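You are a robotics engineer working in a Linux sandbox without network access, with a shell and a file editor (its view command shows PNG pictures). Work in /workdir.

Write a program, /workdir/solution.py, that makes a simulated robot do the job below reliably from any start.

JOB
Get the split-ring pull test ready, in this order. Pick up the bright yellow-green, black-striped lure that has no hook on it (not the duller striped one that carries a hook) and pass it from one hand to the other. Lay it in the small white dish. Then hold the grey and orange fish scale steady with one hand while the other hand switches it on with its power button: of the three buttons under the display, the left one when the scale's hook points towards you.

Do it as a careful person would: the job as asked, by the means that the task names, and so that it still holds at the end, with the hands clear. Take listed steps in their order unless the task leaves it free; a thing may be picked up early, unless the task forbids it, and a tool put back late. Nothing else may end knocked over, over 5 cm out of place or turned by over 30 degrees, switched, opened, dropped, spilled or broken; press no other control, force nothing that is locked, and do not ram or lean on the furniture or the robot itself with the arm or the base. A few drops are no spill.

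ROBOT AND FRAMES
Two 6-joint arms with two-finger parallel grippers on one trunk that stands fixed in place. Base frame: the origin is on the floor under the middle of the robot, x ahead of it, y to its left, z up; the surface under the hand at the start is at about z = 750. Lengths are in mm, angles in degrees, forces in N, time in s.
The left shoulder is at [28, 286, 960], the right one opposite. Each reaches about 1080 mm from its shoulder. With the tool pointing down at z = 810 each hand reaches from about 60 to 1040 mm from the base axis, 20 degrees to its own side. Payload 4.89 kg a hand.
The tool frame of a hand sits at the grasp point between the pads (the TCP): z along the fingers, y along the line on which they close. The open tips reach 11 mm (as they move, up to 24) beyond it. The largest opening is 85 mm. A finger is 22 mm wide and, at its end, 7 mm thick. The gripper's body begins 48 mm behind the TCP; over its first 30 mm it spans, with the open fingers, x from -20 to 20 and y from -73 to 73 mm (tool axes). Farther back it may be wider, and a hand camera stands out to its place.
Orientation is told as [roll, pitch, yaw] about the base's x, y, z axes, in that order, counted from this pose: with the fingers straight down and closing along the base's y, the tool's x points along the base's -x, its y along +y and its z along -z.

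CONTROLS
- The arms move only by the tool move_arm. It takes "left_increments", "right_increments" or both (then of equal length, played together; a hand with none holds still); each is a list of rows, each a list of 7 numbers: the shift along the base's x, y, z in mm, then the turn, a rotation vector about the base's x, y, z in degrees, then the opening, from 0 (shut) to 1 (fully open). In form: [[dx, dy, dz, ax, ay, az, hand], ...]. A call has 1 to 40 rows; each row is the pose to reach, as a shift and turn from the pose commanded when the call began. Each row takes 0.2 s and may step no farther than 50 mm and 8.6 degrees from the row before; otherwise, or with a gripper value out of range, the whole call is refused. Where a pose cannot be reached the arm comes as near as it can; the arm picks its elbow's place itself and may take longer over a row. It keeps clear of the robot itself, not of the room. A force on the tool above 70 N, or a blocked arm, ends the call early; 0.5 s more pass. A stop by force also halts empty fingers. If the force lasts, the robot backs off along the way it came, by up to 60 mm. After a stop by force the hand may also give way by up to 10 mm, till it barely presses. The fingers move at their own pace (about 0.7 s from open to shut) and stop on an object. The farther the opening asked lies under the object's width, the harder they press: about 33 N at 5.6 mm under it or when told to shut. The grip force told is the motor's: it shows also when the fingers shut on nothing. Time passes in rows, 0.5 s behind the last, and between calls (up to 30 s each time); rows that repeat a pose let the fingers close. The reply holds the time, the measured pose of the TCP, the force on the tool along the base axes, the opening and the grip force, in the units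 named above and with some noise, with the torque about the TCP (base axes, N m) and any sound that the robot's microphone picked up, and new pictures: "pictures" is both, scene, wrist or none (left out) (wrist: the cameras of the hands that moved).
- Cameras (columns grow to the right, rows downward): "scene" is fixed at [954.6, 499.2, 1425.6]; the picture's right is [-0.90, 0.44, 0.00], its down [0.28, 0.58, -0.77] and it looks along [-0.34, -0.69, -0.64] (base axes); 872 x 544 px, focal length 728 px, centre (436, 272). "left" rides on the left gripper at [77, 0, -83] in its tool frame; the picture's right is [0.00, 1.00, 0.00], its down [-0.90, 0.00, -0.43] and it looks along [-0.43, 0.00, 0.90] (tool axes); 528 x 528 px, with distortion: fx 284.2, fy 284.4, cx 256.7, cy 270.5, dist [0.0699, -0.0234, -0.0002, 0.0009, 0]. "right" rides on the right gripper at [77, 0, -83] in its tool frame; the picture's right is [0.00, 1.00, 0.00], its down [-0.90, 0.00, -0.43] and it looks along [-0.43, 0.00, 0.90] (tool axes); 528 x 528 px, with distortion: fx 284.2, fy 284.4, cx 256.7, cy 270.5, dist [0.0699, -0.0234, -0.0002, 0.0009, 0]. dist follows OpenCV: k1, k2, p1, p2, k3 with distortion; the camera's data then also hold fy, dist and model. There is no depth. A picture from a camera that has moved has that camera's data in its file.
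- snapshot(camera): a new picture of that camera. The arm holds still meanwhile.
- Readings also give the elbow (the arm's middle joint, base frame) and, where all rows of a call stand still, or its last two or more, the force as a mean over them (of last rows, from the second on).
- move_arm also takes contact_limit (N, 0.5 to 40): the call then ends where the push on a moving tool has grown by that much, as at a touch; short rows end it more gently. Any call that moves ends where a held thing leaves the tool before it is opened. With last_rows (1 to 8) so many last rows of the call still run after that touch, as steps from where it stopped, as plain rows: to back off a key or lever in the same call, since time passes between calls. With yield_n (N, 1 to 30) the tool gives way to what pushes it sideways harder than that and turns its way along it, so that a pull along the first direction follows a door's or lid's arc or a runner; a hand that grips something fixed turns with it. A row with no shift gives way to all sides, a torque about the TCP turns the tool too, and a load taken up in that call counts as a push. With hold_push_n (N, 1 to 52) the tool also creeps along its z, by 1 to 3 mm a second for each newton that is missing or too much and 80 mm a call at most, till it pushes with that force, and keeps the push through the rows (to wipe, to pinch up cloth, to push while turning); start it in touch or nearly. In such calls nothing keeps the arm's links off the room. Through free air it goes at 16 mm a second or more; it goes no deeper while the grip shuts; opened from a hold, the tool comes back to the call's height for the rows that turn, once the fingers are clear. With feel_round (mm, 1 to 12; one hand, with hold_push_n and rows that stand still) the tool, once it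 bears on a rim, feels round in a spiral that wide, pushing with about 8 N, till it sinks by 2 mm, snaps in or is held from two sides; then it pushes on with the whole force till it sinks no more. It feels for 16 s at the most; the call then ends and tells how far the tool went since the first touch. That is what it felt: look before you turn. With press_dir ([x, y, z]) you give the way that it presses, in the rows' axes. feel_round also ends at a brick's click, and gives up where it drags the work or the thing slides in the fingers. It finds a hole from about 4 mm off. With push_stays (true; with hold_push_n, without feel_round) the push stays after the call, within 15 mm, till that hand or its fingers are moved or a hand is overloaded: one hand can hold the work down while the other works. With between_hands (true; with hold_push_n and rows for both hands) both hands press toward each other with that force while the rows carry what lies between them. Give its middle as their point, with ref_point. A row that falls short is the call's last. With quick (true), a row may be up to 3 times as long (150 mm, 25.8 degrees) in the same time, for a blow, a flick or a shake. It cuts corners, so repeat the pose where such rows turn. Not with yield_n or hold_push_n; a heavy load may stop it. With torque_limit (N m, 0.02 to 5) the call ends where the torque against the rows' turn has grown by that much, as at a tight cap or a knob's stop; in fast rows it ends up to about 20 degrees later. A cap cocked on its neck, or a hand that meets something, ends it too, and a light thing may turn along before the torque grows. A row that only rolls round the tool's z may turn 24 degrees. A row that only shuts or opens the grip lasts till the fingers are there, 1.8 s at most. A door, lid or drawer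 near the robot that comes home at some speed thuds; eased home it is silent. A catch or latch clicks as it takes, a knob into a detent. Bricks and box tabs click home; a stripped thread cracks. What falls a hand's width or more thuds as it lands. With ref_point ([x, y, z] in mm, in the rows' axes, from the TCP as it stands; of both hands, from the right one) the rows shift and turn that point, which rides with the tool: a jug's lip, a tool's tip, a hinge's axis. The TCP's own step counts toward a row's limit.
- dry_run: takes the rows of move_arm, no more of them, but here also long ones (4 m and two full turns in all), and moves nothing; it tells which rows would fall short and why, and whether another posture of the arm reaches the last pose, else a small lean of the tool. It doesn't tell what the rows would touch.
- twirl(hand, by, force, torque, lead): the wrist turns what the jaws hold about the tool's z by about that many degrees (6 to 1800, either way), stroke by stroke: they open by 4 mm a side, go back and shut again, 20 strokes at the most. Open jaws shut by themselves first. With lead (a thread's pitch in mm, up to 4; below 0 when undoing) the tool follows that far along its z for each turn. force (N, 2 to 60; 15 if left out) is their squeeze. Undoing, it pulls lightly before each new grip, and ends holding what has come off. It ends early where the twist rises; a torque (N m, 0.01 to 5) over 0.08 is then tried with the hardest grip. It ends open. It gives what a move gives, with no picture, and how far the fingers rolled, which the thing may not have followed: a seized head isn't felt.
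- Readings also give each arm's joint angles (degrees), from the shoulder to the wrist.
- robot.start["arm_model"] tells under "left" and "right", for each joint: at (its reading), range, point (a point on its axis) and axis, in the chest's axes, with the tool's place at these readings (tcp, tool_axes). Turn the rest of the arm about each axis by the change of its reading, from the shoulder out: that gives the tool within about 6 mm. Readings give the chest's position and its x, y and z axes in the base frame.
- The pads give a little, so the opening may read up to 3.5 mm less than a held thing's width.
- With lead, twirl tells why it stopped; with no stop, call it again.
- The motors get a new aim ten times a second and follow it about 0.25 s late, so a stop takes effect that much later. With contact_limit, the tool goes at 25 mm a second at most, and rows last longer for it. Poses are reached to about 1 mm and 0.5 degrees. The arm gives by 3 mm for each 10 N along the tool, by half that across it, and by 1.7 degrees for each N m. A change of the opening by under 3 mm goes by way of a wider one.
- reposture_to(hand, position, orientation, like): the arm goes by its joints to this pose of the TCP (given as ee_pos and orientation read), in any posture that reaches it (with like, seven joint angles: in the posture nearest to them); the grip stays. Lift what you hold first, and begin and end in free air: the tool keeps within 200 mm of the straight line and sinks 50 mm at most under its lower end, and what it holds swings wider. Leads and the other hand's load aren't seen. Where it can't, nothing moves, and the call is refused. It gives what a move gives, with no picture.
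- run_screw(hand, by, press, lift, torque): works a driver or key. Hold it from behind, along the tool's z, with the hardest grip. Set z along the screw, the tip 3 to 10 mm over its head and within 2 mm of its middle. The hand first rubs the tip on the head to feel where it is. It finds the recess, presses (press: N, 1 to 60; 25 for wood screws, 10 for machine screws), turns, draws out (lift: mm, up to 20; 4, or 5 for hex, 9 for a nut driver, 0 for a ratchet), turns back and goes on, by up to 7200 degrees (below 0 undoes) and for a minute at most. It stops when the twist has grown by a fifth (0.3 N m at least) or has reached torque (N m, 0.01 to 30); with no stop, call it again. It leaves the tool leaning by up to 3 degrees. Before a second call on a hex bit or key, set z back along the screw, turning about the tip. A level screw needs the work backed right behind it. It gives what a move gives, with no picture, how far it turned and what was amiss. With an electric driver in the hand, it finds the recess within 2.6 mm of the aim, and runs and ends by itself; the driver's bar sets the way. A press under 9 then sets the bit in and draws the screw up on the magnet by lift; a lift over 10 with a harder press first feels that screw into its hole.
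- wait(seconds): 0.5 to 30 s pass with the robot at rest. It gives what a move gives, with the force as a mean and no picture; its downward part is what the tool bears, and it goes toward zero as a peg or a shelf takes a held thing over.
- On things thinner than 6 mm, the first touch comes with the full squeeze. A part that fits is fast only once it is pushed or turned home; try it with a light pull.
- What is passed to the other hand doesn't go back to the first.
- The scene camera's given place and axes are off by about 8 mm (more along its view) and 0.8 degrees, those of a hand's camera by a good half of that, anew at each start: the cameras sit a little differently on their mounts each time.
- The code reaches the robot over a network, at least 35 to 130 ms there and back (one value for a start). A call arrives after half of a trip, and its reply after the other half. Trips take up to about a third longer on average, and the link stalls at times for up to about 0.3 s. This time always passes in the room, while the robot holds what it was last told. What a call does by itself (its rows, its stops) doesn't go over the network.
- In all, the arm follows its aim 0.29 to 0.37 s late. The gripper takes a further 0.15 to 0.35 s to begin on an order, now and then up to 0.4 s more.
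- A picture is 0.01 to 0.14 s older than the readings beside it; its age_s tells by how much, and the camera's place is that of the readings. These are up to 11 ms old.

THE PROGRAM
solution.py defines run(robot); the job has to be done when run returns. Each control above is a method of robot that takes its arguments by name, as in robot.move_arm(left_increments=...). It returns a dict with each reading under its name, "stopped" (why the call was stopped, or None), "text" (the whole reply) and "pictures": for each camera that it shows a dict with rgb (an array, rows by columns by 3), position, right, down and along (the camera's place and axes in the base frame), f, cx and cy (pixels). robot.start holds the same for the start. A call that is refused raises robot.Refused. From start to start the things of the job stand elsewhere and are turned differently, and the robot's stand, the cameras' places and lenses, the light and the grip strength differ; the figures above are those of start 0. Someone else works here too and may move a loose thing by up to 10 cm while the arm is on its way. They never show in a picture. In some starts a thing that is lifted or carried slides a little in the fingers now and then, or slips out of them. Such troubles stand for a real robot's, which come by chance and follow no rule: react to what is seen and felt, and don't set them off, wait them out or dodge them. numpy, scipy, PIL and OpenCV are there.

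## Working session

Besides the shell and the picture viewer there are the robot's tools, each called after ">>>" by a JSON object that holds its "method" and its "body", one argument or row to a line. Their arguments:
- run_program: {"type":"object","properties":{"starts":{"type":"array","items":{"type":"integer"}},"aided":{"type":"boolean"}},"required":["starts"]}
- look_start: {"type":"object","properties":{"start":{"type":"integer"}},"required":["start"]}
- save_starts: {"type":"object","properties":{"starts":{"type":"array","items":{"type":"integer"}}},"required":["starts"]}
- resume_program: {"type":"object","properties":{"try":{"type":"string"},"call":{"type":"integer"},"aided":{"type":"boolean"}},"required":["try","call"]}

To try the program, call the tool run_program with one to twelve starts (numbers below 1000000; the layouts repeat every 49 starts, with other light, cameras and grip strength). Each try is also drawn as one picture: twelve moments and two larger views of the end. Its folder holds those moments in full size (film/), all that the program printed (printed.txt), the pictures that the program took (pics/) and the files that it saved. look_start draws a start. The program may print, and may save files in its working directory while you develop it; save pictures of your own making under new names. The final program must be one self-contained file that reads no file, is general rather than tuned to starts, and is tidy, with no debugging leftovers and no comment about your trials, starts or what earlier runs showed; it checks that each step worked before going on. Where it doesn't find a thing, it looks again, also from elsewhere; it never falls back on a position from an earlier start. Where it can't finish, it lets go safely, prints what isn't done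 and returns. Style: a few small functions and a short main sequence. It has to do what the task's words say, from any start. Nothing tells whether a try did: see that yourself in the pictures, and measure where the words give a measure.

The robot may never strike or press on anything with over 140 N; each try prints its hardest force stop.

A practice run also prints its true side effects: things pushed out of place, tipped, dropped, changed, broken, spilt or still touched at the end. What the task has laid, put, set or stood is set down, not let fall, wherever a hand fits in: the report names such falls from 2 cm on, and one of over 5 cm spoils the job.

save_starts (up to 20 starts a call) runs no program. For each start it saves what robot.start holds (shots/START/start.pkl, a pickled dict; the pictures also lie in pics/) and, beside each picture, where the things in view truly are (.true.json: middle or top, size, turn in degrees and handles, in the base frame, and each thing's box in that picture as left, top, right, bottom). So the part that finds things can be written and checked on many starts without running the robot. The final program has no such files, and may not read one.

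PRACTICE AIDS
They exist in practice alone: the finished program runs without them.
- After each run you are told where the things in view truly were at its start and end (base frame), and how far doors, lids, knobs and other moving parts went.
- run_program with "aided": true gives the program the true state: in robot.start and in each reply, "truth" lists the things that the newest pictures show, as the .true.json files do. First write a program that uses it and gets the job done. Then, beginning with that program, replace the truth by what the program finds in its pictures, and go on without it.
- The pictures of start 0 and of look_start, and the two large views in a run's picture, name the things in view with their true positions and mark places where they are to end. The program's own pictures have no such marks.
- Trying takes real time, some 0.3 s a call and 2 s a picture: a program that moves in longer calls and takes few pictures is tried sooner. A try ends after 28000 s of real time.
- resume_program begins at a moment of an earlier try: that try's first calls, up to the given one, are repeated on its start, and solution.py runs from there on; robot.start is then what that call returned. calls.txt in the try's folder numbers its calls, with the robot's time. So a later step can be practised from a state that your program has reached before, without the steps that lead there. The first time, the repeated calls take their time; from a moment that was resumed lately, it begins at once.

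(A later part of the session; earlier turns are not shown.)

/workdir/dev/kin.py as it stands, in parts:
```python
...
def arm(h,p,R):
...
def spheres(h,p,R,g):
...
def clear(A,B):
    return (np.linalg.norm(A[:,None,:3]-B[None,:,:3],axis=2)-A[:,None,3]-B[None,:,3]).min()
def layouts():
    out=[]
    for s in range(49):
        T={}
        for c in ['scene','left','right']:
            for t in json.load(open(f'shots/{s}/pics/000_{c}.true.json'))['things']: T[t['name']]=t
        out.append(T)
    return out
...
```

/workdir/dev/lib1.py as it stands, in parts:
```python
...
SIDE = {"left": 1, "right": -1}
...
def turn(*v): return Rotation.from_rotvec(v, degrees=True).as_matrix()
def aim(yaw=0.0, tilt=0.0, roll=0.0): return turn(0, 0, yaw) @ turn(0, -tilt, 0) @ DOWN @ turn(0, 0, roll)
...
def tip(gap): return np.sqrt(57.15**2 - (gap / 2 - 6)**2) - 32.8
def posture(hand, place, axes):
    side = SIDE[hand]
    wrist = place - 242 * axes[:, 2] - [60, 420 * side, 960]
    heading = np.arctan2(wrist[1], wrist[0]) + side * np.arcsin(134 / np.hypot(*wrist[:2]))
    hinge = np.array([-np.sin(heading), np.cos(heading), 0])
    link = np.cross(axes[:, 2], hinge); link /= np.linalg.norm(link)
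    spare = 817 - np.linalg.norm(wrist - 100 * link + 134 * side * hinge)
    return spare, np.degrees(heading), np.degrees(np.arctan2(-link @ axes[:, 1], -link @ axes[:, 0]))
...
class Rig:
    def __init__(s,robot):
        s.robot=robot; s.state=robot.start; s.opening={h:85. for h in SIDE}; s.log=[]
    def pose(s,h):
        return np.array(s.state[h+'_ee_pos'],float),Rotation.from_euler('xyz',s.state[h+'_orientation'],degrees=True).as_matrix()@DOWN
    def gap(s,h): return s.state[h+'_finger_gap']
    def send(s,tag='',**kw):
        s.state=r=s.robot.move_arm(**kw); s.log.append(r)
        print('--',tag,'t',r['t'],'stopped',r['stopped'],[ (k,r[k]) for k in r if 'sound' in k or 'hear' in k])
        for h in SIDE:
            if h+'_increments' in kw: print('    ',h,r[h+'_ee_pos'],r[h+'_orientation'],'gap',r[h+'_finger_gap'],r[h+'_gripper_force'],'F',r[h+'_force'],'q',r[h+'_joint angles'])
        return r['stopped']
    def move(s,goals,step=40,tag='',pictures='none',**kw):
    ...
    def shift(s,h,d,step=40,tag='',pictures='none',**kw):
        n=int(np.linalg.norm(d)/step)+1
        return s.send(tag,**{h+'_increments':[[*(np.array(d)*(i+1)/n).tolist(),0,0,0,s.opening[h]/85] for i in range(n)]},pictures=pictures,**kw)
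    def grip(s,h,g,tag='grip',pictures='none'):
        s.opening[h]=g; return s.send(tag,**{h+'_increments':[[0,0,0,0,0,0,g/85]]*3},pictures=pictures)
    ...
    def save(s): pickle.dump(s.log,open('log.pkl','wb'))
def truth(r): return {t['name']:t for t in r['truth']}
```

```bash
cd /workdir; python3 - <<'E'
lib=open('dev/lib1.py').read()
lib=lib.replace("""        print('--',tag,'t',r['t'],'stopped',r['stopped'],[ (k,r[k]) for k in r if 'sound' in k or 'hear' in k])
        for h in SIDE:
            if h+'_increments' in kw: print('    ',h,r[h+'_ee_pos'],r[h+'_orientation'],'gap',r[h+'_finger_gap'],r[h+'_gripper_force'],'F',r[h+'_force'],'q',r[h+'_joint angles'])
""","""        r['tag']=tag
        if r['stopped'] or r.get('heard'): print('--',tag,r['t'],(r['stopped'] or '')[:70],r.get('heard'))
        for t in r.get('truth') or []:
            old=s.T.get(t['name'])
            if t['name'] in('trinket dish','fish scale') and old and np.linalg.norm(np.subtract(old['centre'],t['centre']))>6: print('MOVED',tag,t['name'],old['centre'],t['centre'],old['yaw'],t['yaw'])
            s.T[t['name']]=t
""").replace("s.log=[]","s.log=[]; s.T=truth(robot.start)")
open('dev/lib2.py','w').write(lib)
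open('dev/body2.py','w').write('''
def lure(b):
    L=b.T['lime lure']; return np.array(L['centre']),L['yaw']+180
def inhand(b,h,tag):
    p,R=b.pose(h); L=b.T['lime lure']; print(tag,h,b.state['t'],'rel',(np.array(L['centre'])-p)@R,'yaw',L['yaw'],'tilt',L['tilt'],'gap',b.gap(h),'z',L['centre'][2])
def reachable_aim(h,p,yaw):
    _,heading,roll=posture(h,p,aim(yaw))
    return aim(yaw+roll-np.clip(roll,-172,172))
def pick(b,h):
    for z,g in ((850,85),(800,48),(0,48)):
        for k in range(3):
            C,head=lure(b); G=C-8*turn(0,0,head)[:,0]; R=reachable_aim(h,G,head+180)
            b.opening[h]=g
            if z: b.move({h:(np.r_[G[:2],z],R)},pictures='wrist',tag='over%d'%z)
            else:
                b.move({h:(np.r_[G[:2],782],R)},contact_limit=5,tag='down')
                b.shift(h,[0,0,-14],step=2,contact_limit=4,tag='touch')
                b.shift(h,[0,0,tip(19)-tip(48)+1.2],pictures='wrist',tag='around')
            if np.linalg.norm(lure(b)[0]-C)<4: break
            print('LURE MOVED at',z,C,head,lure(b))
            if not z: b.shift(h,[0,0,40])
    b.grip(h,0,pictures='wrist',tag='shut'); inhand(b,h,'shut')
    b.shift(h,[0,0,50],pictures='wrist',tag='lift'); inhand(b,h,'lift')
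def press_pose(C,yaw,az):
    F=turn(0,0,yaw); Rp=aim(yaw-az,50,157); B=np.r_[(C+F@[-6.5,17.5,0])[:2],781.3]
    cs=np.array([[a,c*5.2,24] for a in(-11,11) for c in(-1,1)])@Rp.T
    return B-cs[cs[:,2].argmin()],Rp
def scale(b):
    S=b.T['fish scale']; return np.array(S['centre']),S['yaw']+90
def plan(C,yaw):
    for slide in range(0,150,5):
        for az in range(80,61,-2):
            p,R=press_pose(C-slide*turn(0,0,yaw)[:,0],yaw,az)
            if posture('left',p,R)[0]>10: return slide,az,p,R
def run(robot):
    b=Rig(robot)
    try: job(b)
    finally: b.save()
def job(b):
    b.move({'right':(np.array([600,-400,950.]),aim(0))},tag='park')
    for k in range(3):
        pick(b,'left')
        M=np.array([660,-20,900.])
        Rl=aim(-65,80,-90); Rr=Rl@np.diag([1,-1,-1.])
        pl=M-Rl@[0,0,tip(19)-5]; pr=M+Rl@[27,0,0]-Rr@[0,0,tip(19)-11]
        b.opening['right']=50
        if b.gap('left')<5: continue
        b.move({'left':(pl,Rl),'right':(pr-Rr[:,2]*110,Rr)},pictures='both',tag='present'); inhand(b,'left','present')
        if b.gap('left')>5: break
        b.move({'right':(np.array([600,-400,950.]),aim(0)),'left':(np.array([600,200,950.]),aim(0))},pictures='both',tag='park')
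    b.move({'right':(pr-Rr[:,2]*45,Rr)},pictures='wrist',tag='near')
    b.move({'right':(pr,Rr)},contact_limit=5,pictures='wrist',tag='in'); inhand(b,'left','in')
    b.grip('right',0,tag='take'); b.grip('left',50,tag='release')
    b.move({'left':(pl-Rl[:,2]*100,Rl)},tag='back'); b.grip('right',0,pictures='wrist',tag='taken'); inhand(b,'right','taken')
    D=np.array(b.T['trinket dish']['centre']); Rd=aim(0)
    b.move({'left':(np.array([600,350,950.]),aim(0)),'right':(np.r_[D[:2],870]+Rd[:,0]*15,Rd)},pictures='both',tag='overdish'); inhand(b,'right','overdish')
    for k in range(2):
        D=np.array(b.T['trinket dish']['centre'])
        b.move({'right':(np.r_[D[:2],810]+Rd[:,0]*15,Rd)},pictures='wrist',tag='lowdish')
        if np.linalg.norm(D-b.T['trinket dish']['centre'])<4: break
    inhand(b,'right','low')
    b.shift('right',[0,0,-36],step=2,contact_limit=2.5,tag='lay'); print('touch z',b.pose('right')[0][2])
    b.shift('right',[0,0,1.5]); b.grip('right',32,tag='open')
    b.shift('right',[0,0,70],pictures='both',tag='laid'); print('laid',np.array(b.T['lime lure']['centre'])-D)
    b.opening['left']=0; b.opening['right']=85
    for k in range(2):
        C,yaw=scale(b); slide,az,pp,Rp=plan(C,yaw); F=turn(0,0,yaw)
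        Rh=aim(yaw,35); ph=np.r_[(C+F@[-72,0,0])[:2],767]-Rh[:,2]*(tip(66)-6)
        b.move({'left':(pp+F@[0,70,70],Rp),'right':(ph+F@[-60,-10,70],Rh)},pictures='both',tag='scalelook')
        if np.linalg.norm(C-scale(b)[0])<4: break
    print('slide',slide,'az',az)
    b.move({'right':(ph+F@[-10,0,30],Rh)},tag='holdnear',pictures='wrist'); b.move({'right':(ph,Rh)},contact_limit=6,tag='holdin')
    b.grip('right',0,tag='hold'); print('gap',b.gap('right'),b.state['right_force'])
    if slide: b.shift('right',F@[-slide,0,0],step=8,tag='slide')
    b.move({'left':(pp+F@[0,30,45],Rp)},pictures='wrist',tag='held')
    C,yaw=scale(b); pp,Rp=press_pose(C,yaw,az)
    b.move({'left':(pp+[0,0,12],Rp)},pictures='wrist',tag='hover',contact_limit=6)
    b.shift('left',[0,0,-18],step=1,contact_limit=4,tag='press'); print('press',b.pose('left')[0]-pp)
    b.shift('left',F@[0,0,15]); b.move({'left':(pp+F@[0,30,45],Rp)},pictures='wrist',tag='pressed')
    b.move({'left':(pp+F@[0,70,70],Rp)})
    if slide: b.shift('right',F@[slide,0,0],step=8,tag='unslide')
    b.grip('right',85); b.shift('right',F@[-30,0,70],pictures='both',tag='end')
''')
E
cat dev/lib2.py dev/body2.py > solution.py
cat > dev/b6.py <<'E'
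import sys; sys.path.insert(0,'dev'); sys.path.insert(0,'.')
import kin, solution as S, numpy as np
for s,T in enumerate(kin.layouts()):
    C=np.array(T['fish scale']['centre']); yaw=T['fish scale']['yaw']+90
    slide,az,pp,Rp=S.plan(C,yaw); F=S.turn(0,0,yaw); Rh=S.aim(yaw,35); ph=np.r_[(C+F@[-72,0,0])[:2],767]-Rh[:,2]*(S.tip(66)-6)
    c=lambda dl,dr,g: round(kin.clear(kin.spheres('left',pp+F@dl,Rp,0)[0],kin.spheres('right',ph+F@dr,Rh,g)[0]))
    if slide or az<66 or s<3: print(s,slide,az,round(kin.arm('left',pp,Rp)['q7']),c([0,70,70],[-60,-10,70],85),c([0,70,70],[-10,0,30],85),c([0,70,70],[0,0,0],85),c([0,30,45],[-slide,0,0],66),c([0,0,12],[-slide,0,0],66),c([0,0,0],[-slide,0,0],66), round(kin.arm('left',pp+F@[0,70,70],Rp)['spare']))
E
python3 dev/b6.py
```

```text
0 0 80 133 106 80 83 55 28 30 56
1 0 80 142 106 80 83 55 28 30 34
2 0 80 169 106 80 83 55 28 30 173
15 10 62 137 81 61 73 37 10 14 5
17 85 62 133 37 12 19 37 10 14 3
21 15 64 162 79 60 70 39 12 15 36
28 10 62 172 81 61 73 37 10 14 47
32 0 62 161 88 68 78 37 10 14 34
35 15 64 162 79 60 70 39 12 15 36
37 15 64 162 79 60 70 39 12 15 36
44 10 62 125 81 61 73 37 10 14 -5
```

>>> {"method": "run_program", "body": {
  "starts": [1,2,4,7,17,21,28,32,37,44,47,26],
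  "aided": true
}}

```text
start 1: the program ran to its end; ended at 69 s after 33 calls; force stops 0; side effects: none; picture: runs/009_start1/film.png
truly, at the start (base frame, mm): lime lure middle [570.0, 137.0, 756.0], turned 154.0 degrees; trinket dish middle [612.0, -113.0, 762.0], turned -73.0 degrees; fish scale middle [955.0, -85.0, 764.0], turned -91.0 degrees; scale power button middle [948.0, -68.0, 780.0], slid to -0.0 (shut 0.0, open 2.0); treble hook middle [900.0, 146.0, 757.0], turned 170.0 degrees; treble hook middle [908.0, 96.0, 757.0], turned 175.0 degrees; shad lure middle [934.0, 131.0, 757.0], turned -99.0 degrees; charging cord middle [910.0, 465.0, 755.0]; scale hook middle [831.0, -83.0, 757.0], turned to -0.1 degrees (shut -100.0, open 100.0); earphone lead middle [992.0, 326.0, 751.0]; scale ring middle [857.0, -84.0, 764.0], turned to 15.1 degrees (shut -100.0, open 100.0); load stem middle [868.0, -84.0, 764.0], slid to -0.0 (shut -1.0, open 6.0); perch lure middle [1021.0, 216.0, 757.0], turned -81.0 degrees; lamp shade middle [1064.0, 399.0, 999.0], turned to -0.0 degrees (shut -35.0, open 50.0); small link pack middle [967.0, 65.0, 754.0], turned -77.0 degrees; left earbud cord middle [1006.0, 379.0, 753.0]
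truly, at the end (base frame, mm): lime lure middle [615.0, -112.0, 768.0], turned 1.0 degrees; trinket dish middle [612.0, -113.0, 762.0], turned -73.0 degrees; fish scale middle [955.0, -85.0, 764.0], turned -91.0 degrees; scale power button middle [949.0, -68.0, 780.0], slid to -0.0 (shut 0.0, open 2.0); battery lid catch middle [886.0, -99.0, 778.0], turned to -0.0 degrees (shut 0.0, open 30.0); scale ring middle [857.0, -84.0, 764.0], turned to 15.1 degrees (shut -100.0, open 100.0); load stem middle [868.0, -85.0, 764.0], slid to -0.0 (shut -1.0, open 6.0); battery lid middle [900.0, -85.0, 778.0], turned to -0.0 degrees (shut 0.0, open 120.0); scale hook middle [831.0, -84.0, 757.0], turned to -0.2 degrees (shut -100.0, open 100.0); scale zero button middle [948.0, -85.0, 780.0], slid to -0.0 (shut 0.0, open 2.0); scale unit button middle [948.0, -103.0, 780.0], slid to -0.0 (shut 0.0, open 2.0); small link pack middle [967.0, 65.0, 754.0], turned -77.0 degrees; link pack lid middle [1003.0, 70.0, 760.0], turned to -0.0 degrees (shut 0.0, open 170.0); split ring middle [922.0, 95.0, 756.0], turned 175.0 degrees; link pack catch middle [1021.0, 75.0, 756.0], turned to -0.0 degrees (shut 0.0, open 30.0); treble hook middle [908.0, 96.0, 757.0], turned 175.0 degrees
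truly, parts that move: scale power button slides from 0 (shut) to 2 (open) mm: -0 at the start, -0 to 1.5 on the way, -0 at the end; scale hook turns from -100 (shut) to 100 (open) degrees: -0.1 at the start, -0.6 to -0.1 on the way, -0.2 at the end; scale ring turns from -100 (shut) to 100 (open) degrees: 15.1 at the start, 15.1 to 15.1 on the way, 15.1 at the end; load stem slides from -1 (shut) to 6 (open) mm: -0 at the start, -0 to -0 on the way, -0 at the end; lamp shade turns from -35 (shut) to 50 (open) degrees: -0 at the start, -0 to -0 on the way, -0 at the end; link pack lid turns from 0 (shut) to 170 (open) degrees: -0 at the start, -0 to -0 on the way, -0 at the end; battery lid turns from 0 (shut) to 120 (open) degrees: -0 at the start, -0 to -0 on the way, -0 at the end; scale zero button slides from 0 (shut) to 2 (open) mm: -0 at the start, -0 to -0 on the way, -0 at the end
-- touch 11.4 stopped in row 8 (left hand): the force on the tool changed by as much None
shut left 14.0 rel [ 8.1  0.3 19.1] yaw 155.0 tilt 2 gap 23.7 z 756.0
lift left 15.1 rel [ 7.8  0.4 19. ] yaw 155.0 tilt 2 gap 23.7 z 805.0
present left 21.2 rel [ 7.9  0.  19.2] yaw 25.0 tilt 82 gap 23.7 z 901.0
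in left 25.0 rel [ 8.1 -0.2 19. ] yaw 25.0 tilt 82 gap 23.7 z 901.0
taken right 31.4 rel [-17.9   1.4  15.1] yaw 25.0 tilt 82 gap 18.8 z 901.0
overdish right 35.4 rel [-17.4   2.   15.2] yaw 0.0 tilt 177 gap 18.8 z 856.0
low right 36.6 rel [-17.9   1.6  15.4] yaw 0.0 tilt 177 gap 18.8 z 794.0
-- lay 39.9 stopped in row 14 (right hand): the force on the tool changed by as mu None
touch z 787.8
laid [3. 1. 6.]
slide 0 az 80
gap 72.1 [0.4, -0.6, 0.7]
-- press 62.6 stopped in row 19 (left hand): the force on the tool changed by as muc click
press [-0.4  0.2 -1.9]

start 2: the program ran to its end; ended at 73 s after 33 calls; force stops 0; side effects: none; picture: runs/009_start2/film.png
truly, at the start (base frame, mm): lime lure middle [758.0, 248.0, 756.0], turned -86.0 degrees; trinket dish middle [732.0, -211.0, 762.0], turned -92.0 degrees; fish scale middle [929.0, 0.0, 764.0], turned -65.0 degrees; scale power button middle [915.0, 13.0, 780.0], slid to -0.0 (shut 0.0, open 2.0); scale hook middle [816.0, -51.0, 757.0], turned to -0.1 degrees (shut -100.0, open 100.0); battery lid middle [879.0, -23.0, 778.0], turned to -0.0 degrees (shut 0.0, open 120.0)
truly, at the end (base frame, mm): trinket dish middle [732.0, -211.0, 762.0], turned -92.0 degrees; fish scale middle [929.0, 0.0, 764.0], turned -65.0 degrees; scale power button middle [916.0, 13.0, 780.0], slid to -0.0 (shut 0.0, open 2.0); battery lid catch middle [873.0, -43.0, 778.0], turned to -0.0 degrees (shut 0.0, open 30.0); scale ring middle [841.0, -42.0, 764.0], turned to 15.1 degrees (shut -100.0, open 100.0); load stem middle [850.0, -37.0, 764.0], slid to -0.0 (shut -1.0, open 6.0); battery lid middle [880.0, -23.0, 778.0], turned to -0.0 degrees (shut 0.0, open 120.0); scale hook middle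 [816.0, -52.0, 757.0], turned to -1.6 degrees (shut -100.0, open 100.0); scale zero button middle [923.0, -3.0, 780.0], slid to -0.0 (shut 0.0, open 2.0); scale unit button middle [931.0, -19.0, 780.0], slid to -0.0 (shut 0.0, open 2.0); treble hook middle [908.0, 146.0, 757.0], turned 175.0 degrees; small link pack middle [967.0, 115.0, 754.0], turned -77.0 degrees; treble hook middle [900.0, 196.0, 757.0], turned 170.0 degrees; shad lure middle [934.0, 181.0, 757.0], turned -99.0 degrees; link pack lid middle [1003.0, 120.0, 760.0], turned to -0.0 degrees (shut 0.0, open 170.0); small breakaway link middle [1000.0, 106.0, 753.0], turned 43.0 degrees
truly, parts that move: scale power button slides from 0 (shut) to 2 (open) mm: -0 at the start, -0 to 1.5 on the way, -0 at the end; scale hook turns from -100 (shut) to 100 (open) degrees: -0.1 at the start, -1.9 to -0.1 on the way, -1.6 at the end; battery lid turns from 0 (shut) to 120 (open) degrees: -0 at the start, -0 to -0 on the way, -0 at the end; link pack lid turns from 0 (shut) to 170 (open) degrees: -0 at the start, -0 to -0 on the way, -0 at the end; scale zero button slides from 0 (shut) to 2 (open) mm: -0 at the start, -0 to -0 on the way, -0 at the end; scale unit button slides from 0 (shut) to 2 (open) mm: -0 at the start, -0 to -0 on the way, -0 at the end; scroll wheel turns from 0 (shut) to 360 (open) degrees: 0 at the start, 0 to 0 on the way, 0 at the end; scale ring turns from -100 (shut) to 100 (open) degrees: 15.1 at the start, 15 to 15.1 on the way, 15.1 at the end
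-- touch 10.8 stopped in row 8 (left hand): the force on the tool changed by as much None
shut left 13.8 rel [ 7.5  0.1 19.4] yaw -86.0 tilt 1 gap 23.5 z 756.0
lift left 15.0 rel [ 7.3 -0.4 19. ] yaw -86.0 tilt 1 gap 23.5 z 806.0
present left 20.6 rel [ 8.1 -0.2 19.1] yaw 24.0 tilt 79 gap 23.5 z 899.0
in left 24.5 rel [ 8.1 -0.1 19. ] yaw 24.0 tilt 79 gap 23.5 z 899.0
taken right 34.1 rel [-18.2   1.7  15. ] yaw 24.0 tilt 79 gap 18.8 z 902.0
overdish right 38.1 rel [-18.2   2.   16. ] yaw 0.0 tilt 179 gap 18.8 z 854.0
low right 39.3 rel [-18.2   2.2  15.3] yaw 0.0 tilt 179 gap 18.8 z 794.0
-- lay 42.9 stopped in row 15 (right hand): the force on the tool changed by as mu None
touch z 787.4
laid [3. 0. 6.]
slide 0 az 80
gap 72.2 [0.6, 1.0, 0.0]
-- press 66.1 stopped in row 19 (left hand): the force on the tool changed by as muc click
press [-0.9  0.7 -2.1]

start 4: the program ran to its end; ended at 70 s after 33 calls; force stops 0; side effects: none; picture: runs/009_start4/film.png
truly, at the start (base frame, mm): lime lure middle [539.0, 182.0, 756.0], turned 157.0 degrees; trinket dish middle [737.0, -66.0, 762.0], turned 143.0 degrees; fish scale middle [999.0, 77.0, 764.0], turned -87.0 degrees; scale power button middle [991.0, 94.0, 780.0], slid to -0.0 (shut 0.0, open 2.0); treble hook middle [900.0, 246.0, 757.0], turned 170.0 degrees; treble hook middle [908.0, 196.0, 757.0], turned 175.0 degrees; shad lure middle [934.0, 231.0, 757.0], turned -99.0 degrees; lamp shade middle [1064.0, 499.0, 999.0], turned to -0.0 degrees (shut -35.0, open 50.0)
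truly, at the end (base frame, mm): lime lure middle [742.0, -65.0, 775.0], turned -1.0 degrees; trinket dish middle [738.0, -66.0, 762.0], turned 143.0 degrees; fish scale middle [999.0, 77.0, 764.0], turned -87.0 degrees; scale power button middle [991.0, 94.0, 780.0], slid to -0.0 (shut 0.0, open 2.0); battery lid catch middle [931.0, 58.0, 778.0], turned to -0.0 degrees (shut 0.0, open 30.0); scale ring middle [902.0, 71.0, 764.0], turned to 15.1 degrees (shut -100.0, open 100.0); load stem middle [912.0, 72.0, 764.0], slid to -0.0 (shut -1.0, open 6.0); battery lid middle [944.0, 73.0, 778.0], turned to -0.0 degrees (shut 0.0, open 120.0); scale hook middle [875.0, 70.0, 757.0], turned to -0.8 degrees (shut -100.0, open 100.0); link pack lid middle [1003.0, 170.0, 760.0], turned to -0.0 degrees (shut 0.0, open 170.0); scale zero button middle [992.0, 76.0, 780.0], slid to -0.0 (shut 0.0, open 2.0); scale unit button middle [993.0, 59.0, 780.0], slid to -0.0 (shut 0.0, open 2.0); small breakaway link middle [994.0, 182.0, 753.0], turned -57.0 degrees; small link pack middle [967.0, 165.0, 754.0], turned -77.0 degrees; link pack catch middle [1021.0, 175.0, 756.0], turned to -0.0 degrees (shut 0.0, open 30.0); small breakaway link middle [1000.0, 156.0, 753.0], turned 43.0 degrees
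truly, parts that move: scale power button slides from 0 (shut) to 2 (open) mm: -0 at the start, -0 to 1.4 on the way, -0 at the end; lamp shade turns from -35 (shut) to 50 (open) degrees: -0 at the start, -0 to -0 on the way, -0 at the end; scale hook turns from -100 (shut) to 100 (open) degrees: -0.1 at the start, -0.9 to -0.1 on the way, -0.8 at the end; battery lid turns from 0 (shut) to 120 (open) degrees: -0 at the start, -0 to -0 on the way, -0 at the end; scale unit button slides from 0 (shut) to 2 (open) mm: -0 at the start, -0 to -0 on the way, -0 at the end; scale zero button slides from 0 (shut) to 2 (open) mm: -0 at the start, -0 to -0 on the way, -0 at the end; scroll wheel turns from 0 (shut) to 360 (open) degrees: 0 at the start, 0 to 0 on the way, 0 at the end; link pack lid turns from 0 (shut) to 170 (open) degrees: -0 at the start, -0 to -0 on the way, -0 at the end
-- touch 11.7 stopped in row 8 (left hand): the force on the tool changed by as much None
shut left 14.6 rel [ 6.5 -0.5 19.6] yaw 157.0 tilt 1 gap 23.4 z 756.0
lift left 15.8 rel [ 6.5  0.6 19.5] yaw 157.0 tilt 1 gap 23.4 z 806.0
present left 22.1 rel [ 5.7 -0.1 15.5] yaw 27.0 tilt 101 gap 21.8 z 901.0
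in left 25.9 rel [ 6.  -0.3 16. ] yaw 27.0 tilt 101 gap 21.8 z 901.0
taken right 32.8 rel [-18.8   0.5  24.2] yaw 28.0 tilt 149 gap 12.7 z 903.0
overdish right 36.7 rel [-18.3   0.6  23.5] yaw 1.0 tilt 111 gap 12.7 z 847.0
low right 38.0 rel [-19.1   0.7  23.3] yaw -1.0 tilt 110 gap 12.7 z 787.0
-- lay 40.3 stopped in row 9 (right hand): the force on the tool changed by as muc None
touch z 798.3
laid [ 5.  1. 13.]
slide 0 az 80
gap 72.0 [0.1, -0.5, 0.4]
-- press 63.3 stopped in row 19 (left hand): the force on the tool changed by as muc click
press [ 0.6  1.8 -1.9]

start 7: the program ran to its end; ended at 102 s after 46 calls; force stops 0; side effects: none; picture: runs/009_start7/film.png
truly, at the start (base frame, mm): lime lure middle [571.0, -4.0, 756.0], turned 149.0 degrees; trinket dish middle [738.0, -86.0, 762.0], turned -13.0 degrees; fish scale middle [946.0, -25.0, 764.0], turned -90.0 degrees; scale power button middle [940.0, -8.0, 780.0], slid to -0.0 (shut 0.0, open 2.0); scale hook middle [822.0, -25.0, 757.0], turned to -0.1 degrees (shut -100.0, open 100.0); treble hook middle [900.0, 146.0, 757.0], turned 170.0 degrees
truly, at the end (base frame, mm): trinket dish middle [738.0, -86.0, 762.0], turned -13.0 degrees; fish scale middle [947.0, -25.0, 764.0], turned -90.0 degrees; scale power button middle [940.0, -8.0, 780.0], slid to -0.0 (shut 0.0, open 2.0); battery lid catch middle [878.0, -39.0, 778.0], turned to -0.0 degrees (shut 0.0, open 30.0); scale ring middle [849.0, -25.0, 764.0], turned to 15.1 degrees (shut -100.0, open 100.0); load stem middle [860.0, -25.0, 764.0], slid to -0.0 (shut -1.0, open 6.0); battery lid middle [892.0, -25.0, 778.0], turned to -0.0 degrees (shut 0.0, open 120.0); scale hook middle [823.0, -25.0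, 757.0], turned to 0.8 degrees (shut -100.0, open 100.0); scale zero button middle [940.0, -25.0, 780.0], slid to -0.0 (shut 0.0, open 2.0); scale unit button middle [940.0, -43.0, 780.0], slid to -0.0 (shut 0.0, open 2.0); split ring middle [922.0, 95.0, 756.0], turned 175.0 degrees; treble hook middle [908.0, 96.0, 757.0], turned 175.0 degrees; small link pack middle [967.0, 65.0, 754.0], turned -77.0 degrees; link pack lid middle [1003.0, 70.0, 760.0], turned to -0.0 degrees (shut 0.0, open 170.0); small breakaway link middle [994.0, 82.0, 753.0], turned -57.0 degrees; shad lure middle [934.0, 131.0, 757.0], turned -99.0 degrees
truly, parts that move: scale power button slides from 0 (shut) to 2 (open) mm: -0 at the start, -0 to 1.4 on the way, -0 at the end; scale hook turns from -100 (shut) to 100 (open) degrees: -0.1 at the start, -0.1 to 0.9 on the way, 0.8 at the end; battery lid turns from 0 (shut) to 120 (open) degrees: -0 at the start, -0 to -0 on the way, -0 at the end; scale zero button slides from 0 (shut) to 2 (open) mm: -0 at the start, -0 to -0 on the way, -0 at the end; scale unit button slides from 0 (shut) to 2 (open) mm: -0 at the start, -0 to -0 on the way, -0 at the end; link pack lid turns from 0 (shut) to 170 (open) degrees: -0 at the start, -0 to -0 on the way, -0 at the end; scroll wheel turns from 0 (shut) to 360 (open) degrees: 0 at the start, 0 to 0 on the way, 0 at the end; scale ring turns from -100 (shut) to 100 (open) degrees: 15.1 at the start, 15 to 15.1 on the way, 15.1 at the end
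shut left 17.1 rel [ 8.2 -2.4 42.2] yaw 149.0 tilt 1 gap 0.0 z 756.0
lift left 18.4 rel [ 8.2 -1.3 91.1] yaw 149.0 tilt 1 gap 0.0 z 756.0
shut left 29.4 rel [ 8.5 -3.4 43.9] yaw 149.0 tilt 1 gap 0.1 z 756.0
lift left 30.6 rel [ 9.1 -1.6 93.3] yaw 149.0 tilt 1 gap 0.1 z 756.0
shut left 41.1 rel [ 9.8 -2.9 47.4] yaw 149.0 tilt 1 gap 0.1 z 756.0
lift left 42.3 rel [ 9.1 -3.2 97.3] yaw 149.0 tilt 1 gap 0.1 z 756.0
in left 49.0 rel [ 8.9 -3.4 97.6] yaw 149.0 tilt 1 gap 0.1 z 756.0
taken right 63.0 rel [  45.9 -151.8   38.8] yaw 149.0 tilt 1 gap 0.1 z 756.0
overdish right 67.0 rel [151.8  83.5 113.7] yaw 149.0 tilt 1 gap 0.1 z 756.0
low right 68.2 rel [151.   81.9  53.6] yaw 149.0 tilt 1 gap 0.1 z 756.0
-- lay 72.3 stopped in row 17 (right hand): the force on the tool changed by as mu None
touch z 781.9
laid [-167.   82.   -6.]
slide 0 az 80
gap 71.9 [-0.5, 0.3, -0.5]
-- press 95.2 stopped in row 18 (left hand): the force on the tool changed by as muc click
press [-0.9 -0.7 -1.8]

start 17: the program ran to its end; ended at 70 s after 35 calls; force stops 0; side effects: none; picture: runs/009_start17/film.png
truly, at the start (base frame, mm): lime lure middle [586.0, -44.0, 756.0], turned -41.0 degrees; trinket dish middle [708.0, -240.0, 762.0], turned -21.0 degrees; fish scale middle [1044.0, -55.0, 764.0], turned -111.0 degrees; scale power button middle [1045.0, -36.0, 780.0], slid to -0.0 (shut 0.0, open 2.0); treble hook middle [950.0, 146.0, 757.0], turned 170.0 degrees; treble hook middle [958.0, 96.0, 757.0], turned 175.0 degrees; mouse pad middle [1059.0, -245.0, 751.0], turned -91.0 degrees; scale hook middle [929.0, -9.0, 757.0], turned to -0.1 degrees (shut -100.0, open 100.0); computer mouse middle [1078.0, -223.0, 771.0], turned -80.0 degrees; shad lure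 middle [984.0, 131.0, 757.0], turned -99.0 degrees; scale ring middle [953.0, -20.0, 764.0], turned to 15.1 degrees (shut -100.0, open 100.0); load stem middle [963.0, -23.0, 764.0], slid to -0.0 (shut -1.0, open 6.0); battery lid middle [993.0, -35.0, 778.0], turned to -0.0 degrees (shut 0.0, open 120.0); scroll wheel middle [1101.0, -219.0, 774.0], turned to 0.0 degrees (shut 0.0, open 360.0)
truly, at the end (base frame, mm): lime lure middle [712.0, -240.0, 768.0], turned 2.0 degrees; trinket dish middle [708.0, -240.0, 762.0], turned -20.0 degrees; fish scale middle [1044.0, -55.0, 764.0], turned -111.0 degrees; scale power button middle [1044.0, -37.0, 780.0], slid to -0.0 (shut 0.0, open 2.0); battery lid catch middle [974.0, -44.0, 778.0], turned to -0.0 degrees (shut 0.0, open 30.0); scale ring middle [953.0, -21.0, 764.0], turned to 15.1 degrees (shut -100.0, open 100.0); load stem middle [963.0, -24.0, 764.0], slid to -0.0 (shut -1.0, open 6.0); battery lid middle [993.0, -36.0, 778.0], turned to -0.0 degrees (shut 0.0, open 120.0); scale hook middle [928.0, -11.0, 757.0], turned to -0.1 degrees (shut -100.0, open 100.0); scale zero button middle [1038.0, -53.0, 780.0], slid to -0.0 (shut 0.0, open 2.0); scale unit button middle [1032.0, -69.0, 780.0], slid to -0.0 (shut 0.0, open 2.0); split ring middle [972.0, 95.0, 756.0], turned 175.0 degrees; treble hook middle [958.0, 96.0, 757.0], turned 175.0 degrees; small link pack middle [1017.0, 65.0, 754.0], turned -77.0 degrees; link pack lid middle [1053.0, 70.0, 760.0], turned to -0.0 degrees (shut 0.0, open 170.0); small breakaway link middle [1044.0, 82.0, 753.0], turned -57.0 degrees
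truly, parts that move: scale power button slides from 0 (shut) to 2 (open) mm: -0 at the start, -0 to 1.4 on the way, -0 at the end; scale hook turns from -100 (shut) to 100 (open) degrees: -0.1 at the start, -1.2 to -0.1 on the way, -0.1 at the end; scale ring turns from -100 (shut) to 100 (open) degrees: 15.1 at the start, 15 to 15.1 on the way, 15.1 at the end; load stem slides from -1 (shut) to 6 (open) mm: -0 at the start, -0 to -0 on the way, -0 at the end; battery lid turns from 0 (shut) to 120 (open) degrees: -0 at the start, -0 to -0 on the way, -0 at the end; scroll wheel turns from 0 (shut) to 360 (open) degrees: 0 at the start, 0 to 0 on the way, 0 at the end; battery lid catch turns from 0 (shut) to 30 (open) degrees: -0 at the start, -0 to -0 on the way, -0 at the end; scale unit button slides from 0 (shut) to 2 (open) mm: -0 at the start, -0 to -0 on the way, -0 at the end
-- touch 9.4 stopped in row 8 (left hand): the force on the tool changed by as much None
shut left 12.3 rel [ 8.5  0.6 19.3] yaw -41.0 tilt 4 gap 23.6 z 756.0
lift left 13.4 rel [ 8.4 -0.  18.7] yaw -41.0 tilt 4 gap 23.6 z 806.0
present left 18.1 rel [ 8.3  0.3 18.7] yaw 25.0 tilt 84 gap 23.6 z 900.0
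in left 21.7 rel [ 8.4  0.4 18.8] yaw 25.0 tilt 84 gap 23.6 z 900.0
taken right 28.2 rel [-19.6   1.8  13.9] yaw 25.0 tilt 84 gap 17.8 z 902.0
overdish right 32.2 rel [-20.1   2.2  14. ] yaw 1.0 tilt 176 gap 18.1 z 857.0
low right 33.3 rel [-19.8   2.   14.7] yaw 1.0 tilt 176 gap 18.1 z 795.0
-- lay 36.8 stopped in row 14 (right hand): the force on the tool changed by as mu None
touch z 786.2
laid [4. 0. 6.]
slide 85 az 62
gap 72.0 [-0.1, 0.5, 0.3]
MOVED slide fish scale [1045.0, -55.0, 765.0] [965.0, -24.0, 765.0] -111.0 -111.0
-- press 61.8 stopped in row 19 (left hand): the force on the tool changed by as muc click
press [-0.6 -1.1 -1.7]
MOVED unslide fish scale [966.0, -25.0, 765.0] [1044.0, -55.0, 765.0] -111.0 -111.0

start 21: the program ran to its end; ended at 72 s after 35 calls; force stops 0; side effects: none; picture: runs/009_start21/film.png
truly, at the start (base frame, mm): lime lure middle [795.0, 260.0, 756.0], turned -128.0 degrees; trinket dish middle [767.0, -63.0, 762.0], turned -84.0 degrees; fish scale middle [1005.0, -85.0, 764.0], turned -91.0 degrees; scale power button middle [999.0, -67.0, 780.0], slid to -0.0 (shut 0.0, open 2.0); scale hook middle [881.0, -83.0, 757.0], turned to -0.1 degrees (shut -100.0, open 100.0); battery lid catch middle [936.0, -99.0, 778.0], turned to -0.0 degrees (shut 0.0, open 30.0); scale ring middle [907.0, -84.0, 764.0], turned to 15.1 degrees (shut -100.0, open 100.0); load stem middle [918.0, -84.0, 764.0], slid to -0.0 (shut -1.0, open 6.0); battery lid middle [950.0, -84.0, 778.0], turned to -0.0 degrees (shut 0.0, open 120.0); mouse pad middle [1059.0, -244.0, 751.0], turned -90.0 degrees; scale unit button middle [998.0, -102.0, 780.0], slid to -0.0 (shut 0.0, open 2.0); computer mouse middle [1078.0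, -223.0, 771.0], turned -80.0 degrees; scale zero button middle [998.0, -85.0, 780.0], slid to -0.0 (shut 0.0, open 2.0)
truly, at the end (base frame, mm): lime lure middle [772.0, -64.0, 768.0], turned 5.0 degrees; trinket dish middle [767.0, -63.0, 762.0], turned -84.0 degrees; fish scale middle [1005.0, -85.0, 764.0], turned -91.0 degrees; scale power button middle [999.0, -68.0, 780.0], slid to -0.0 (shut 0.0, open 2.0); battery lid catch middle [936.0, -99.0, 778.0], turned to -0.0 degrees (shut 0.0, open 30.0); scale ring middle [908.0, -84.0, 764.0], turned to 15.1 degrees (shut -100.0, open 100.0); load stem middle [918.0, -84.0, 764.0], slid to -0.0 (shut -1.0, open 6.0); battery lid middle [951.0, -85.0, 778.0], turned to -0.0 degrees (shut 0.0, open 120.0); scale hook middle [881.0, -84.0, 757.0], turned to 0.9 degrees (shut -100.0, open 100.0); scale zero button middle [999.0, -85.0, 780.0], slid to -0.0 (shut 0.0, open 2.0); scale unit button middle [999.0, -103.0, 780.0], slid to -0.0 (shut 0.0, open 2.0); small link pack middle [1017.0, 66.0, 754.0], turned -77.0 degrees; split ring middle [972.0, 95.0, 756.0], turned 175.0 degrees; small breakaway link middle [1050.0, 57.0, 753.0], turned 43.0 degrees; link pack lid middle [1053.0, 71.0, 760.0], turned to -0.0 degrees (shut 0.0, open 170.0); treble hook middle [958.0, 96.0, 757.0], turned 175.0 degrees
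truly, parts that move: scale power button slides from 0 (shut) to 2 (open) mm: -0 at the start, -0 to 1.5 on the way, -0 at the end; scale hook turns from -100 (shut) to 100 (open) degrees: -0.1 at the start, -0.1 to 1.3 on the way, 0.9 at the end; battery lid catch turns from 0 (shut) to 30 (open) degrees: -0 at the start, -0 to -0 on the way, -0 at the end; scale ring turns from -100 (shut) to 100 (open) degrees: 15.1 at the start, 15 to 15.1 on the way, 15.1 at the end; load stem slides from -1 (shut) to 6 (open) mm: -0 at the start, -0 to -0 on the way, -0 at the end; battery lid turns from 0 (shut) to 120 (open) degrees: -0 at the start, -0 to -0 on the way, -0 at the end; scale unit button slides from 0 (shut) to 2 (open) mm: -0 at the start, -0 to -0 on the way, -0 at the end; scale zero button slides from 0 (shut) to 2 (open) mm: -0 at the start, -0 to -0 on the way, -0 at the end
-- touch 10.7 stopped in row 8 (left hand): the force on the tool changed by as much None
shut left 13.6 rel [ 8.1  0.3 19.5] yaw -127.0 tilt 3 gap 23.4 z 756.0
lift left 14.8 rel [ 7.5 -0.3 18.8] yaw -127.0 tilt 3 gap 23.4 z 806.0
present left 21.6 rel [ 7.5 -0.1 17.6] yaw 25.0 tilt 93 gap 23.1 z 901.0
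in left 25.4 rel [ 7.7 -0.3 17.7] yaw 25.0 tilt 93 gap 23.1 z 901.0
taken right 32.2 rel [-20.    1.9  14.5] yaw 24.0 tilt 94 gap 17.6 z 902.0
overdish right 36.2 rel [-19.    1.9  15. ] yaw 1.0 tilt 166 gap 17.6 z 856.0
low right 37.4 rel [-19.7   1.5  14.4] yaw 2.0 tilt 166 gap 17.6 z 795.0
-- lay 40.8 stopped in row 14 (right hand): the force on the tool changed by as mu None
touch z 787.5
laid [ 5. -1.  6.]
slide 15 az 64
gap 72.1 [-0.6, -0.5, 0.1]
MOVED slide fish scale [1005.0, -85.0, 764.0] [991.0, -85.0, 765.0] -91.0 -91.0
-- press 64.9 stopped in row 19 (left hand): the force on the tool changed by as muc click
press [ 0.2  0.  -1.7]
MOVED unslide fish scale [991.0, -85.0, 765.0] [1005.0, -85.0, 765.0] -91.0 -91.0

start 28: the program ran to its end; ended at 70 s after 35 calls; force stops 0; side effects: none; picture: runs/009_start28/film.png
truly, at the start (base frame, mm): lime lure middle [781.0, 35.0, 756.0], turned 42.0 degrees; trinket dish middle [656.0, -232.0, 762.0], turned 31.0 degrees; fish scale middle [1032.0, -48.0, 764.0], turned -82.0 degrees; scale power button middle [1023.0, -31.0, 780.0], slid to -0.0 (shut 0.0, open 2.0); scale hook middle [909.0, -65.0, 757.0], turned to -0.1 degrees (shut -100.0, open 100.0)
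truly, at the end (base frame, mm): lime lure middle [659.0, -231.0, 768.0], turned 3.0 degrees; trinket dish middle [656.0, -232.0, 762.0], turned 32.0 degrees; fish scale middle [1033.0, -47.0, 764.0], turned -81.0 degrees; scale power button middle [1024.0, -30.0, 780.0], slid to -0.0 (shut 0.0, open 2.0); battery lid catch middle [967.0, -72.0, 778.0], turned to -0.0 degrees (shut 0.0, open 30.0); scale ring middle [936.0, -62.0, 764.0], turned to 15.1 degrees (shut -100.0, open 100.0); load stem middle [947.0, -60.0, 764.0], slid to -0.0 (shut -1.0, open 6.0); battery lid middle [979.0, -55.0, 778.0], turned to -0.0 degrees (shut 0.0, open 120.0); scale hook middle [910.0, -65.0, 757.0], turned to -0.3 degrees (shut -100.0, open 100.0); scale zero button middle [1026.0, -48.0, 780.0], slid to -0.0 (shut 0.0, open 2.0); scale unit button middle [1029.0, -65.0, 780.0], slid to -0.0 (shut 0.0, open 2.0); small link pack middle [1017.0, 65.0, 754.0], turned -77.0 degrees; link pack lid middle [1053.0, 70.0, 760.0], turned to -0.0 degrees (shut 0.0, open 170.0); split ring middle [972.0, 95.0, 756.0], turned 175.0 degrees; small breakaway link middle [1050.0, 56.0, 753.0], turned 43.0 degrees; small breakaway link middle [1044.0, 82.0, 753.0], turned -57.0 degrees
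truly, parts that move: scale power button slides from 0 (shut) to 2 (open) mm: -0 at the start, -0 to 1.5 on the way, -0 at the end; scale hook turns from -100 (shut) to 100 (open) degrees: -0.1 at the start, -1.1 to -0.1 on the way, -0.3 at the end; scale ring turns from -100 (shut) to 100 (open) degrees: 15.1 at the start, 15 to 15.1 on the way, 15.1 at the end; load stem slides from -1 (shut) to 6 (open) mm: -0 at the start, -0 to -0 on the way, -0 at the end; battery lid turns from 0 (shut) to 120 (open) degrees: -0 at the start, -0 to -0 on the way, -0 at the end; scale zero button slides from 0 (shut) to 2 (open) mm: -0 at the start, -0 to -0 on the way, -0 at the end; scale unit button slides from 0 (shut) to 2 (open) mm: -0 at the start, -0 to -0 on the way, -0 at the end; link pack lid turns from 0 (shut) to 170 (open) degrees: -0 at the start, -0 to -0 on the way, -0 at the end
-- touch 9.9 stopped in row 8 (left hand): the force on the tool changed by as much None
shut left 12.9 rel [ 9.3 -0.1 19.2] yaw 42.0 tilt 1 gap 23.6 z 756.0
lift left 14.0 rel [ 9.9 -0.  19.2] yaw 42.0 tilt 1 gap 23.6 z 806.0
present left 18.0 rel [ 8.8  0.3 19. ] yaw 24.0 tilt 80 gap 23.6 z 900.0
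in left 21.8 rel [ 9.1 -0.2 18.7] yaw 24.0 tilt 80 gap 23.6 z 900.0
taken right 28.4 rel [-18.6   1.6  13.6] yaw 24.0 tilt 80 gap 18.3 z 900.0
overdish right 32.4 rel [-18.    1.9  13.7] yaw 0.0 tilt 179 gap 18.3 z 856.0
low right 33.6 rel [-17.8   1.3  13.7] yaw 1.0 tilt 179 gap 18.3 z 796.0
-- lay 37.3 stopped in row 15 (right hand): the force on the tool changed by as mu None
touch z 785.7
laid [3. 1. 6.]
slide 10 az 62
gap 72.2 [-0.3, 0.9, 0.0]
MOVED slide fish scale [1033.0, -48.0, 764.0] [1024.0, -48.0, 765.0] -81.0 -81.0
-- press 61.9  click
press [-0.2 -0.6 -2.1]
MOVED unslide fish scale [1023.0, -48.0, 764.0] [1033.0, -47.0, 765.0] -81.0 -81.0

start 32: the program ran to its end; ended at 71 s after 33 calls; force stops 0; side effects: none; picture: runs/009_start32/film.png
truly, at the start (base frame, mm): lime lure middle [763.0, 188.0, 756.0], turned 124.0 degrees; trinket dish middle [773.0, 33.0, 762.0], turned -135.0 degrees; fish scale middle [1033.0, 11.0, 764.0], turned -88.0 degrees; scale power button middle [1026.0, 29.0, 780.0], slid to -0.0 (shut 0.0, open 2.0); scale hook middle [908.0, 8.0, 757.0], turned to -0.1 degrees (shut -100.0, open 100.0)
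truly, at the end (base frame, mm): lime lure middle [778.0, 32.0, 768.0], turned -2.0 degrees; trinket dish middle [773.0, 33.0, 762.0], turned -134.0 degrees; fish scale middle [1033.0, 11.0, 764.0], turned -88.0 degrees; scale power button middle [1026.0, 28.0, 780.0], slid to -0.0 (shut 0.0, open 2.0); battery lid catch middle [964.0, -6.0, 778.0], turned to -0.0 degrees (shut 0.0, open 30.0); scale ring middle [935.0, 8.0, 764.0], turned to 15.1 degrees (shut -100.0, open 100.0); load stem middle [946.0, 8.0, 764.0], slid to -0.0 (shut -1.0, open 6.0); battery lid middle [978.0, 9.0, 778.0], turned to -0.0 degrees (shut 0.0, open 120.0); scale hook middle [909.0, 8.0, 757.0], turned to -1.0 degrees (shut -100.0, open 100.0); scale zero button middle [1026.0, 11.0, 780.0], slid to -0.0 (shut 0.0, open 2.0); link pack lid middle [1053.0, 120.0, 760.0], turned to -0.0 degrees (shut 0.0, open 170.0); scale unit button middle [1027.0, -7.0, 780.0], slid to -0.0 (shut 0.0, open 2.0); small link pack middle [1017.0, 115.0, 754.0], turned -77.0 degrees; small breakaway link middle [1050.0, 106.0, 753.0], turned 43.0 degrees; small breakaway link middle [1055.0, 121.0, 753.0], turned -7.0 degrees; link pack catch middle [1071.0, 125.0, 756.0], turned to -0.0 degrees (shut 0.0, open 30.0)
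truly, parts that move: scale power button slides from 0 (shut) to 2 (open) mm: -0 at the start, -0 to 1.5 on the way, -0 at the end; scale hook turns from -100 (shut) to 100 (open) degrees: -0.1 at the start, -1.1 to -0.1 on the way, -1 at the end; battery lid turns from 0 (shut) to 120 (open) degrees: -0 at the start, -0 to -0 on the way, -0 at the end; link pack lid turns from 0 (shut) to 170 (open) degrees: -0 at the start, -0 to -0 on the way, -0 at the end; scale zero button slides from 0 (shut) to 2 (open) mm: -0 at the start, -0 to -0 on the way, -0 at the end; scale unit button slides from 0 (shut) to 2 (open) mm: -0 at the start, -0 to -0 on the way, -0 at the end; scale ring turns from -100 (shut) to 100 (open) degrees: 15.1 at the start, 15.1 to 15.1 on the way, 15.1 at the end; load stem slides from -1 (shut) to 6 (open) mm: -0 at the start, -0 to -0 on the way, -0 at the end
-- touch 11.7 stopped in row 8 (left hand): the force on the tool changed by as much None
shut left 14.6 rel [ 8.1 -0.2 18.6] yaw 125.0 tilt 3 gap 23.8 z 756.0
lift left 15.8 rel [ 7.9  0.  18.2] yaw 125.0 tilt 3 gap 23.8 z 807.0
present left 21.2 rel [ 8.1 -0.4 18.5] yaw 26.0 tilt 83 gap 23.8 z 900.0
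in left 25.0 rel [ 7.9 -0.5 18.3] yaw 26.0 tilt 83 gap 23.8 z 900.0
taken right 32.3 rel [-19.2   1.8  13.1] yaw 26.0 tilt 83 gap 18.2 z 902.0
overdish right 36.3 rel [-19.5   1.5  12.8] yaw -1.0 tilt 177 gap 18.1 z 857.0
low right 37.5 rel [-19.    1.5  12.9] yaw 0.0 tilt 177 gap 18.1 z 797.0
-- lay 41.4 stopped in row 17 (right hand): the force on the tool changed by as mu None
touch z 784.5
laid [ 5. -1.  6.]
slide 0 az 62
gap 72.1 [-0.3, 0.6, 0.4]
-- press 64.6  click
press [-0.3  0.2 -2.3]

start 37: the program ran to its end; ended at 70 s after 35 calls; force stops 0; side effects: none; picture: runs/009_start37/film.png
truly, at the start (base frame, mm): lime lure middle [787.0, -82.0, 756.0], turned 81.0 degrees; trinket dish middle [664.0, -323.0, 762.0], turned 90.0 degrees; fish scale middle [1005.0, -85.0, 764.0], turned -91.0 degrees; scale power button middle [999.0, -67.0, 780.0], slid to -0.0 (shut 0.0, open 2.0)
truly, at the end (base frame, mm): fish scale middle [1006.0, -85.0, 764.0], turned -91.0 degrees; scale power button middle [1000.0, -67.0, 780.0], slid to -0.0 (shut 0.0, open 2.0); battery lid catch middle [937.0, -98.0, 778.0], turned to -0.0 degrees (shut 0.0, open 30.0); scale ring middle [909.0, -83.0, 764.0], turned to 15.1 degrees (shut -100.0, open 100.0); load stem middle [919.0, -84.0, 764.0], slid to -0.0 (shut -1.0, open 6.0); battery lid middle [952.0, -84.0, 778.0], turned to -0.0 degrees (shut 0.0, open 120.0); scale hook middle [882.0, -83.0, 757.0], turned to 1.7 degrees (shut -100.0, open 100.0); scale zero button middle [1000.0, -85.0, 780.0], slid to -0.0 (shut 0.0, open 2.0); scale unit button middle [999.0, -102.0, 780.0], slid to -0.0 (shut 0.0, open 2.0); small link pack middle [1017.0, 66.0, 754.0], turned -77.0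 degrees; split ring middle [972.0, 95.0, 756.0], turned 175.0 degrees; small breakaway link middle [1050.0, 57.0, 753.0], turned 43.0 degrees; link pack lid middle [1053.0, 71.0, 760.0], turned to -0.0 degrees (shut 0.0, open 170.0); treble hook middle [958.0, 96.0, 757.0], turned 175.0 degrees; small breakaway link middle [1044.0, 82.0, 753.0], turned -57.0 degrees; small breakaway link middle [1055.0, 71.0, 753.0], turned -7.0 degrees
truly, parts that move: scale power button slides from 0 (shut) to 2 (open) mm: -0 at the start, -0 to 1.4 on the way, -0 at the end; scale hook turns from -100 (shut) to 100 (open) degrees: -0.1 at the start, -0.1 to 2.1 on the way, 1.7 at the end; scale ring turns from -100 (shut) to 100 (open) degrees: 15.1 at the start, 15 to 15.1 on the way, 15.1 at the end; load stem slides from -1 (shut) to 6 (open) mm: -0 at the start, -0 to -0 on the way, -0 at the end; battery lid catch turns from 0 (shut) to 30 (open) degrees: -0 at the start, -0 to -0 on the way, -0 at the end; battery lid turns from 0 (shut) to 120 (open) degrees: -0 at the start, -0 to -0 on the way, -0 at the end; scale zero button slides from 0 (shut) to 2 (open) mm: -0 at the start, -0 to -0 on the way, -0 at the end; scale unit button slides from 0 (shut) to 2 (open) mm: -0 at the start, -0 to -0 on the way, -0 at the end
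-- touch 9.9 stopped in row 8 (left hand): the force on the tool changed by as much None
shut left 12.8 rel [ 9.1 -0.3 20. ] yaw 82.0 tilt 1 gap 23.6 z 756.0
lift left 13.9 rel [ 9.2  0.4 19.6] yaw 82.0 tilt 1 gap 23.6 z 804.0
present left 18.4 rel [ 9.4 -0.3 19.8] yaw 24.0 tilt 80 gap 23.6 z 901.0
in left 22.2 rel [ 9.1 -0.1 19.4] yaw 24.0 tilt 80 gap 23.6 z 901.0
taken right 28.8 rel [-19.4   1.1  12.6] yaw 24.0 tilt 80 gap 18.1 z 902.0
overdish right 32.9 rel [-19.3   1.7  12.5] yaw 0.0 tilt 179 gap 18.1 z 858.0
low right 34.1 rel [-20.    1.7  12.4] yaw 0.0 tilt 179 gap 18.1 z 797.0
-- lay 37.9 stopped in row 16 (right hand): the force on the tool changed by as mu None
touch z 783.5
laid [5. 0. 6.]
slide 15 az 64
gap 71.6 [0.5, 0.2, 0.9]
MOVED slide fish scale [1005.0, -85.0, 764.0] [991.0, -85.0, 765.0] -91.0 -91.0
-- press 62.3 stopped in row 19 (left hand): the force on the tool changed by as muc click
press [-0.7 -0.2 -1.7]
MOVED unslide fish scale [991.0, -85.0, 765.0] [1005.0, -85.0, 765.0] -91.0 -91.0

start 44: the program ran to its end; ended at 74 s after 35 calls; force stops 0; side effects: none; picture: runs/009_start44/film.png
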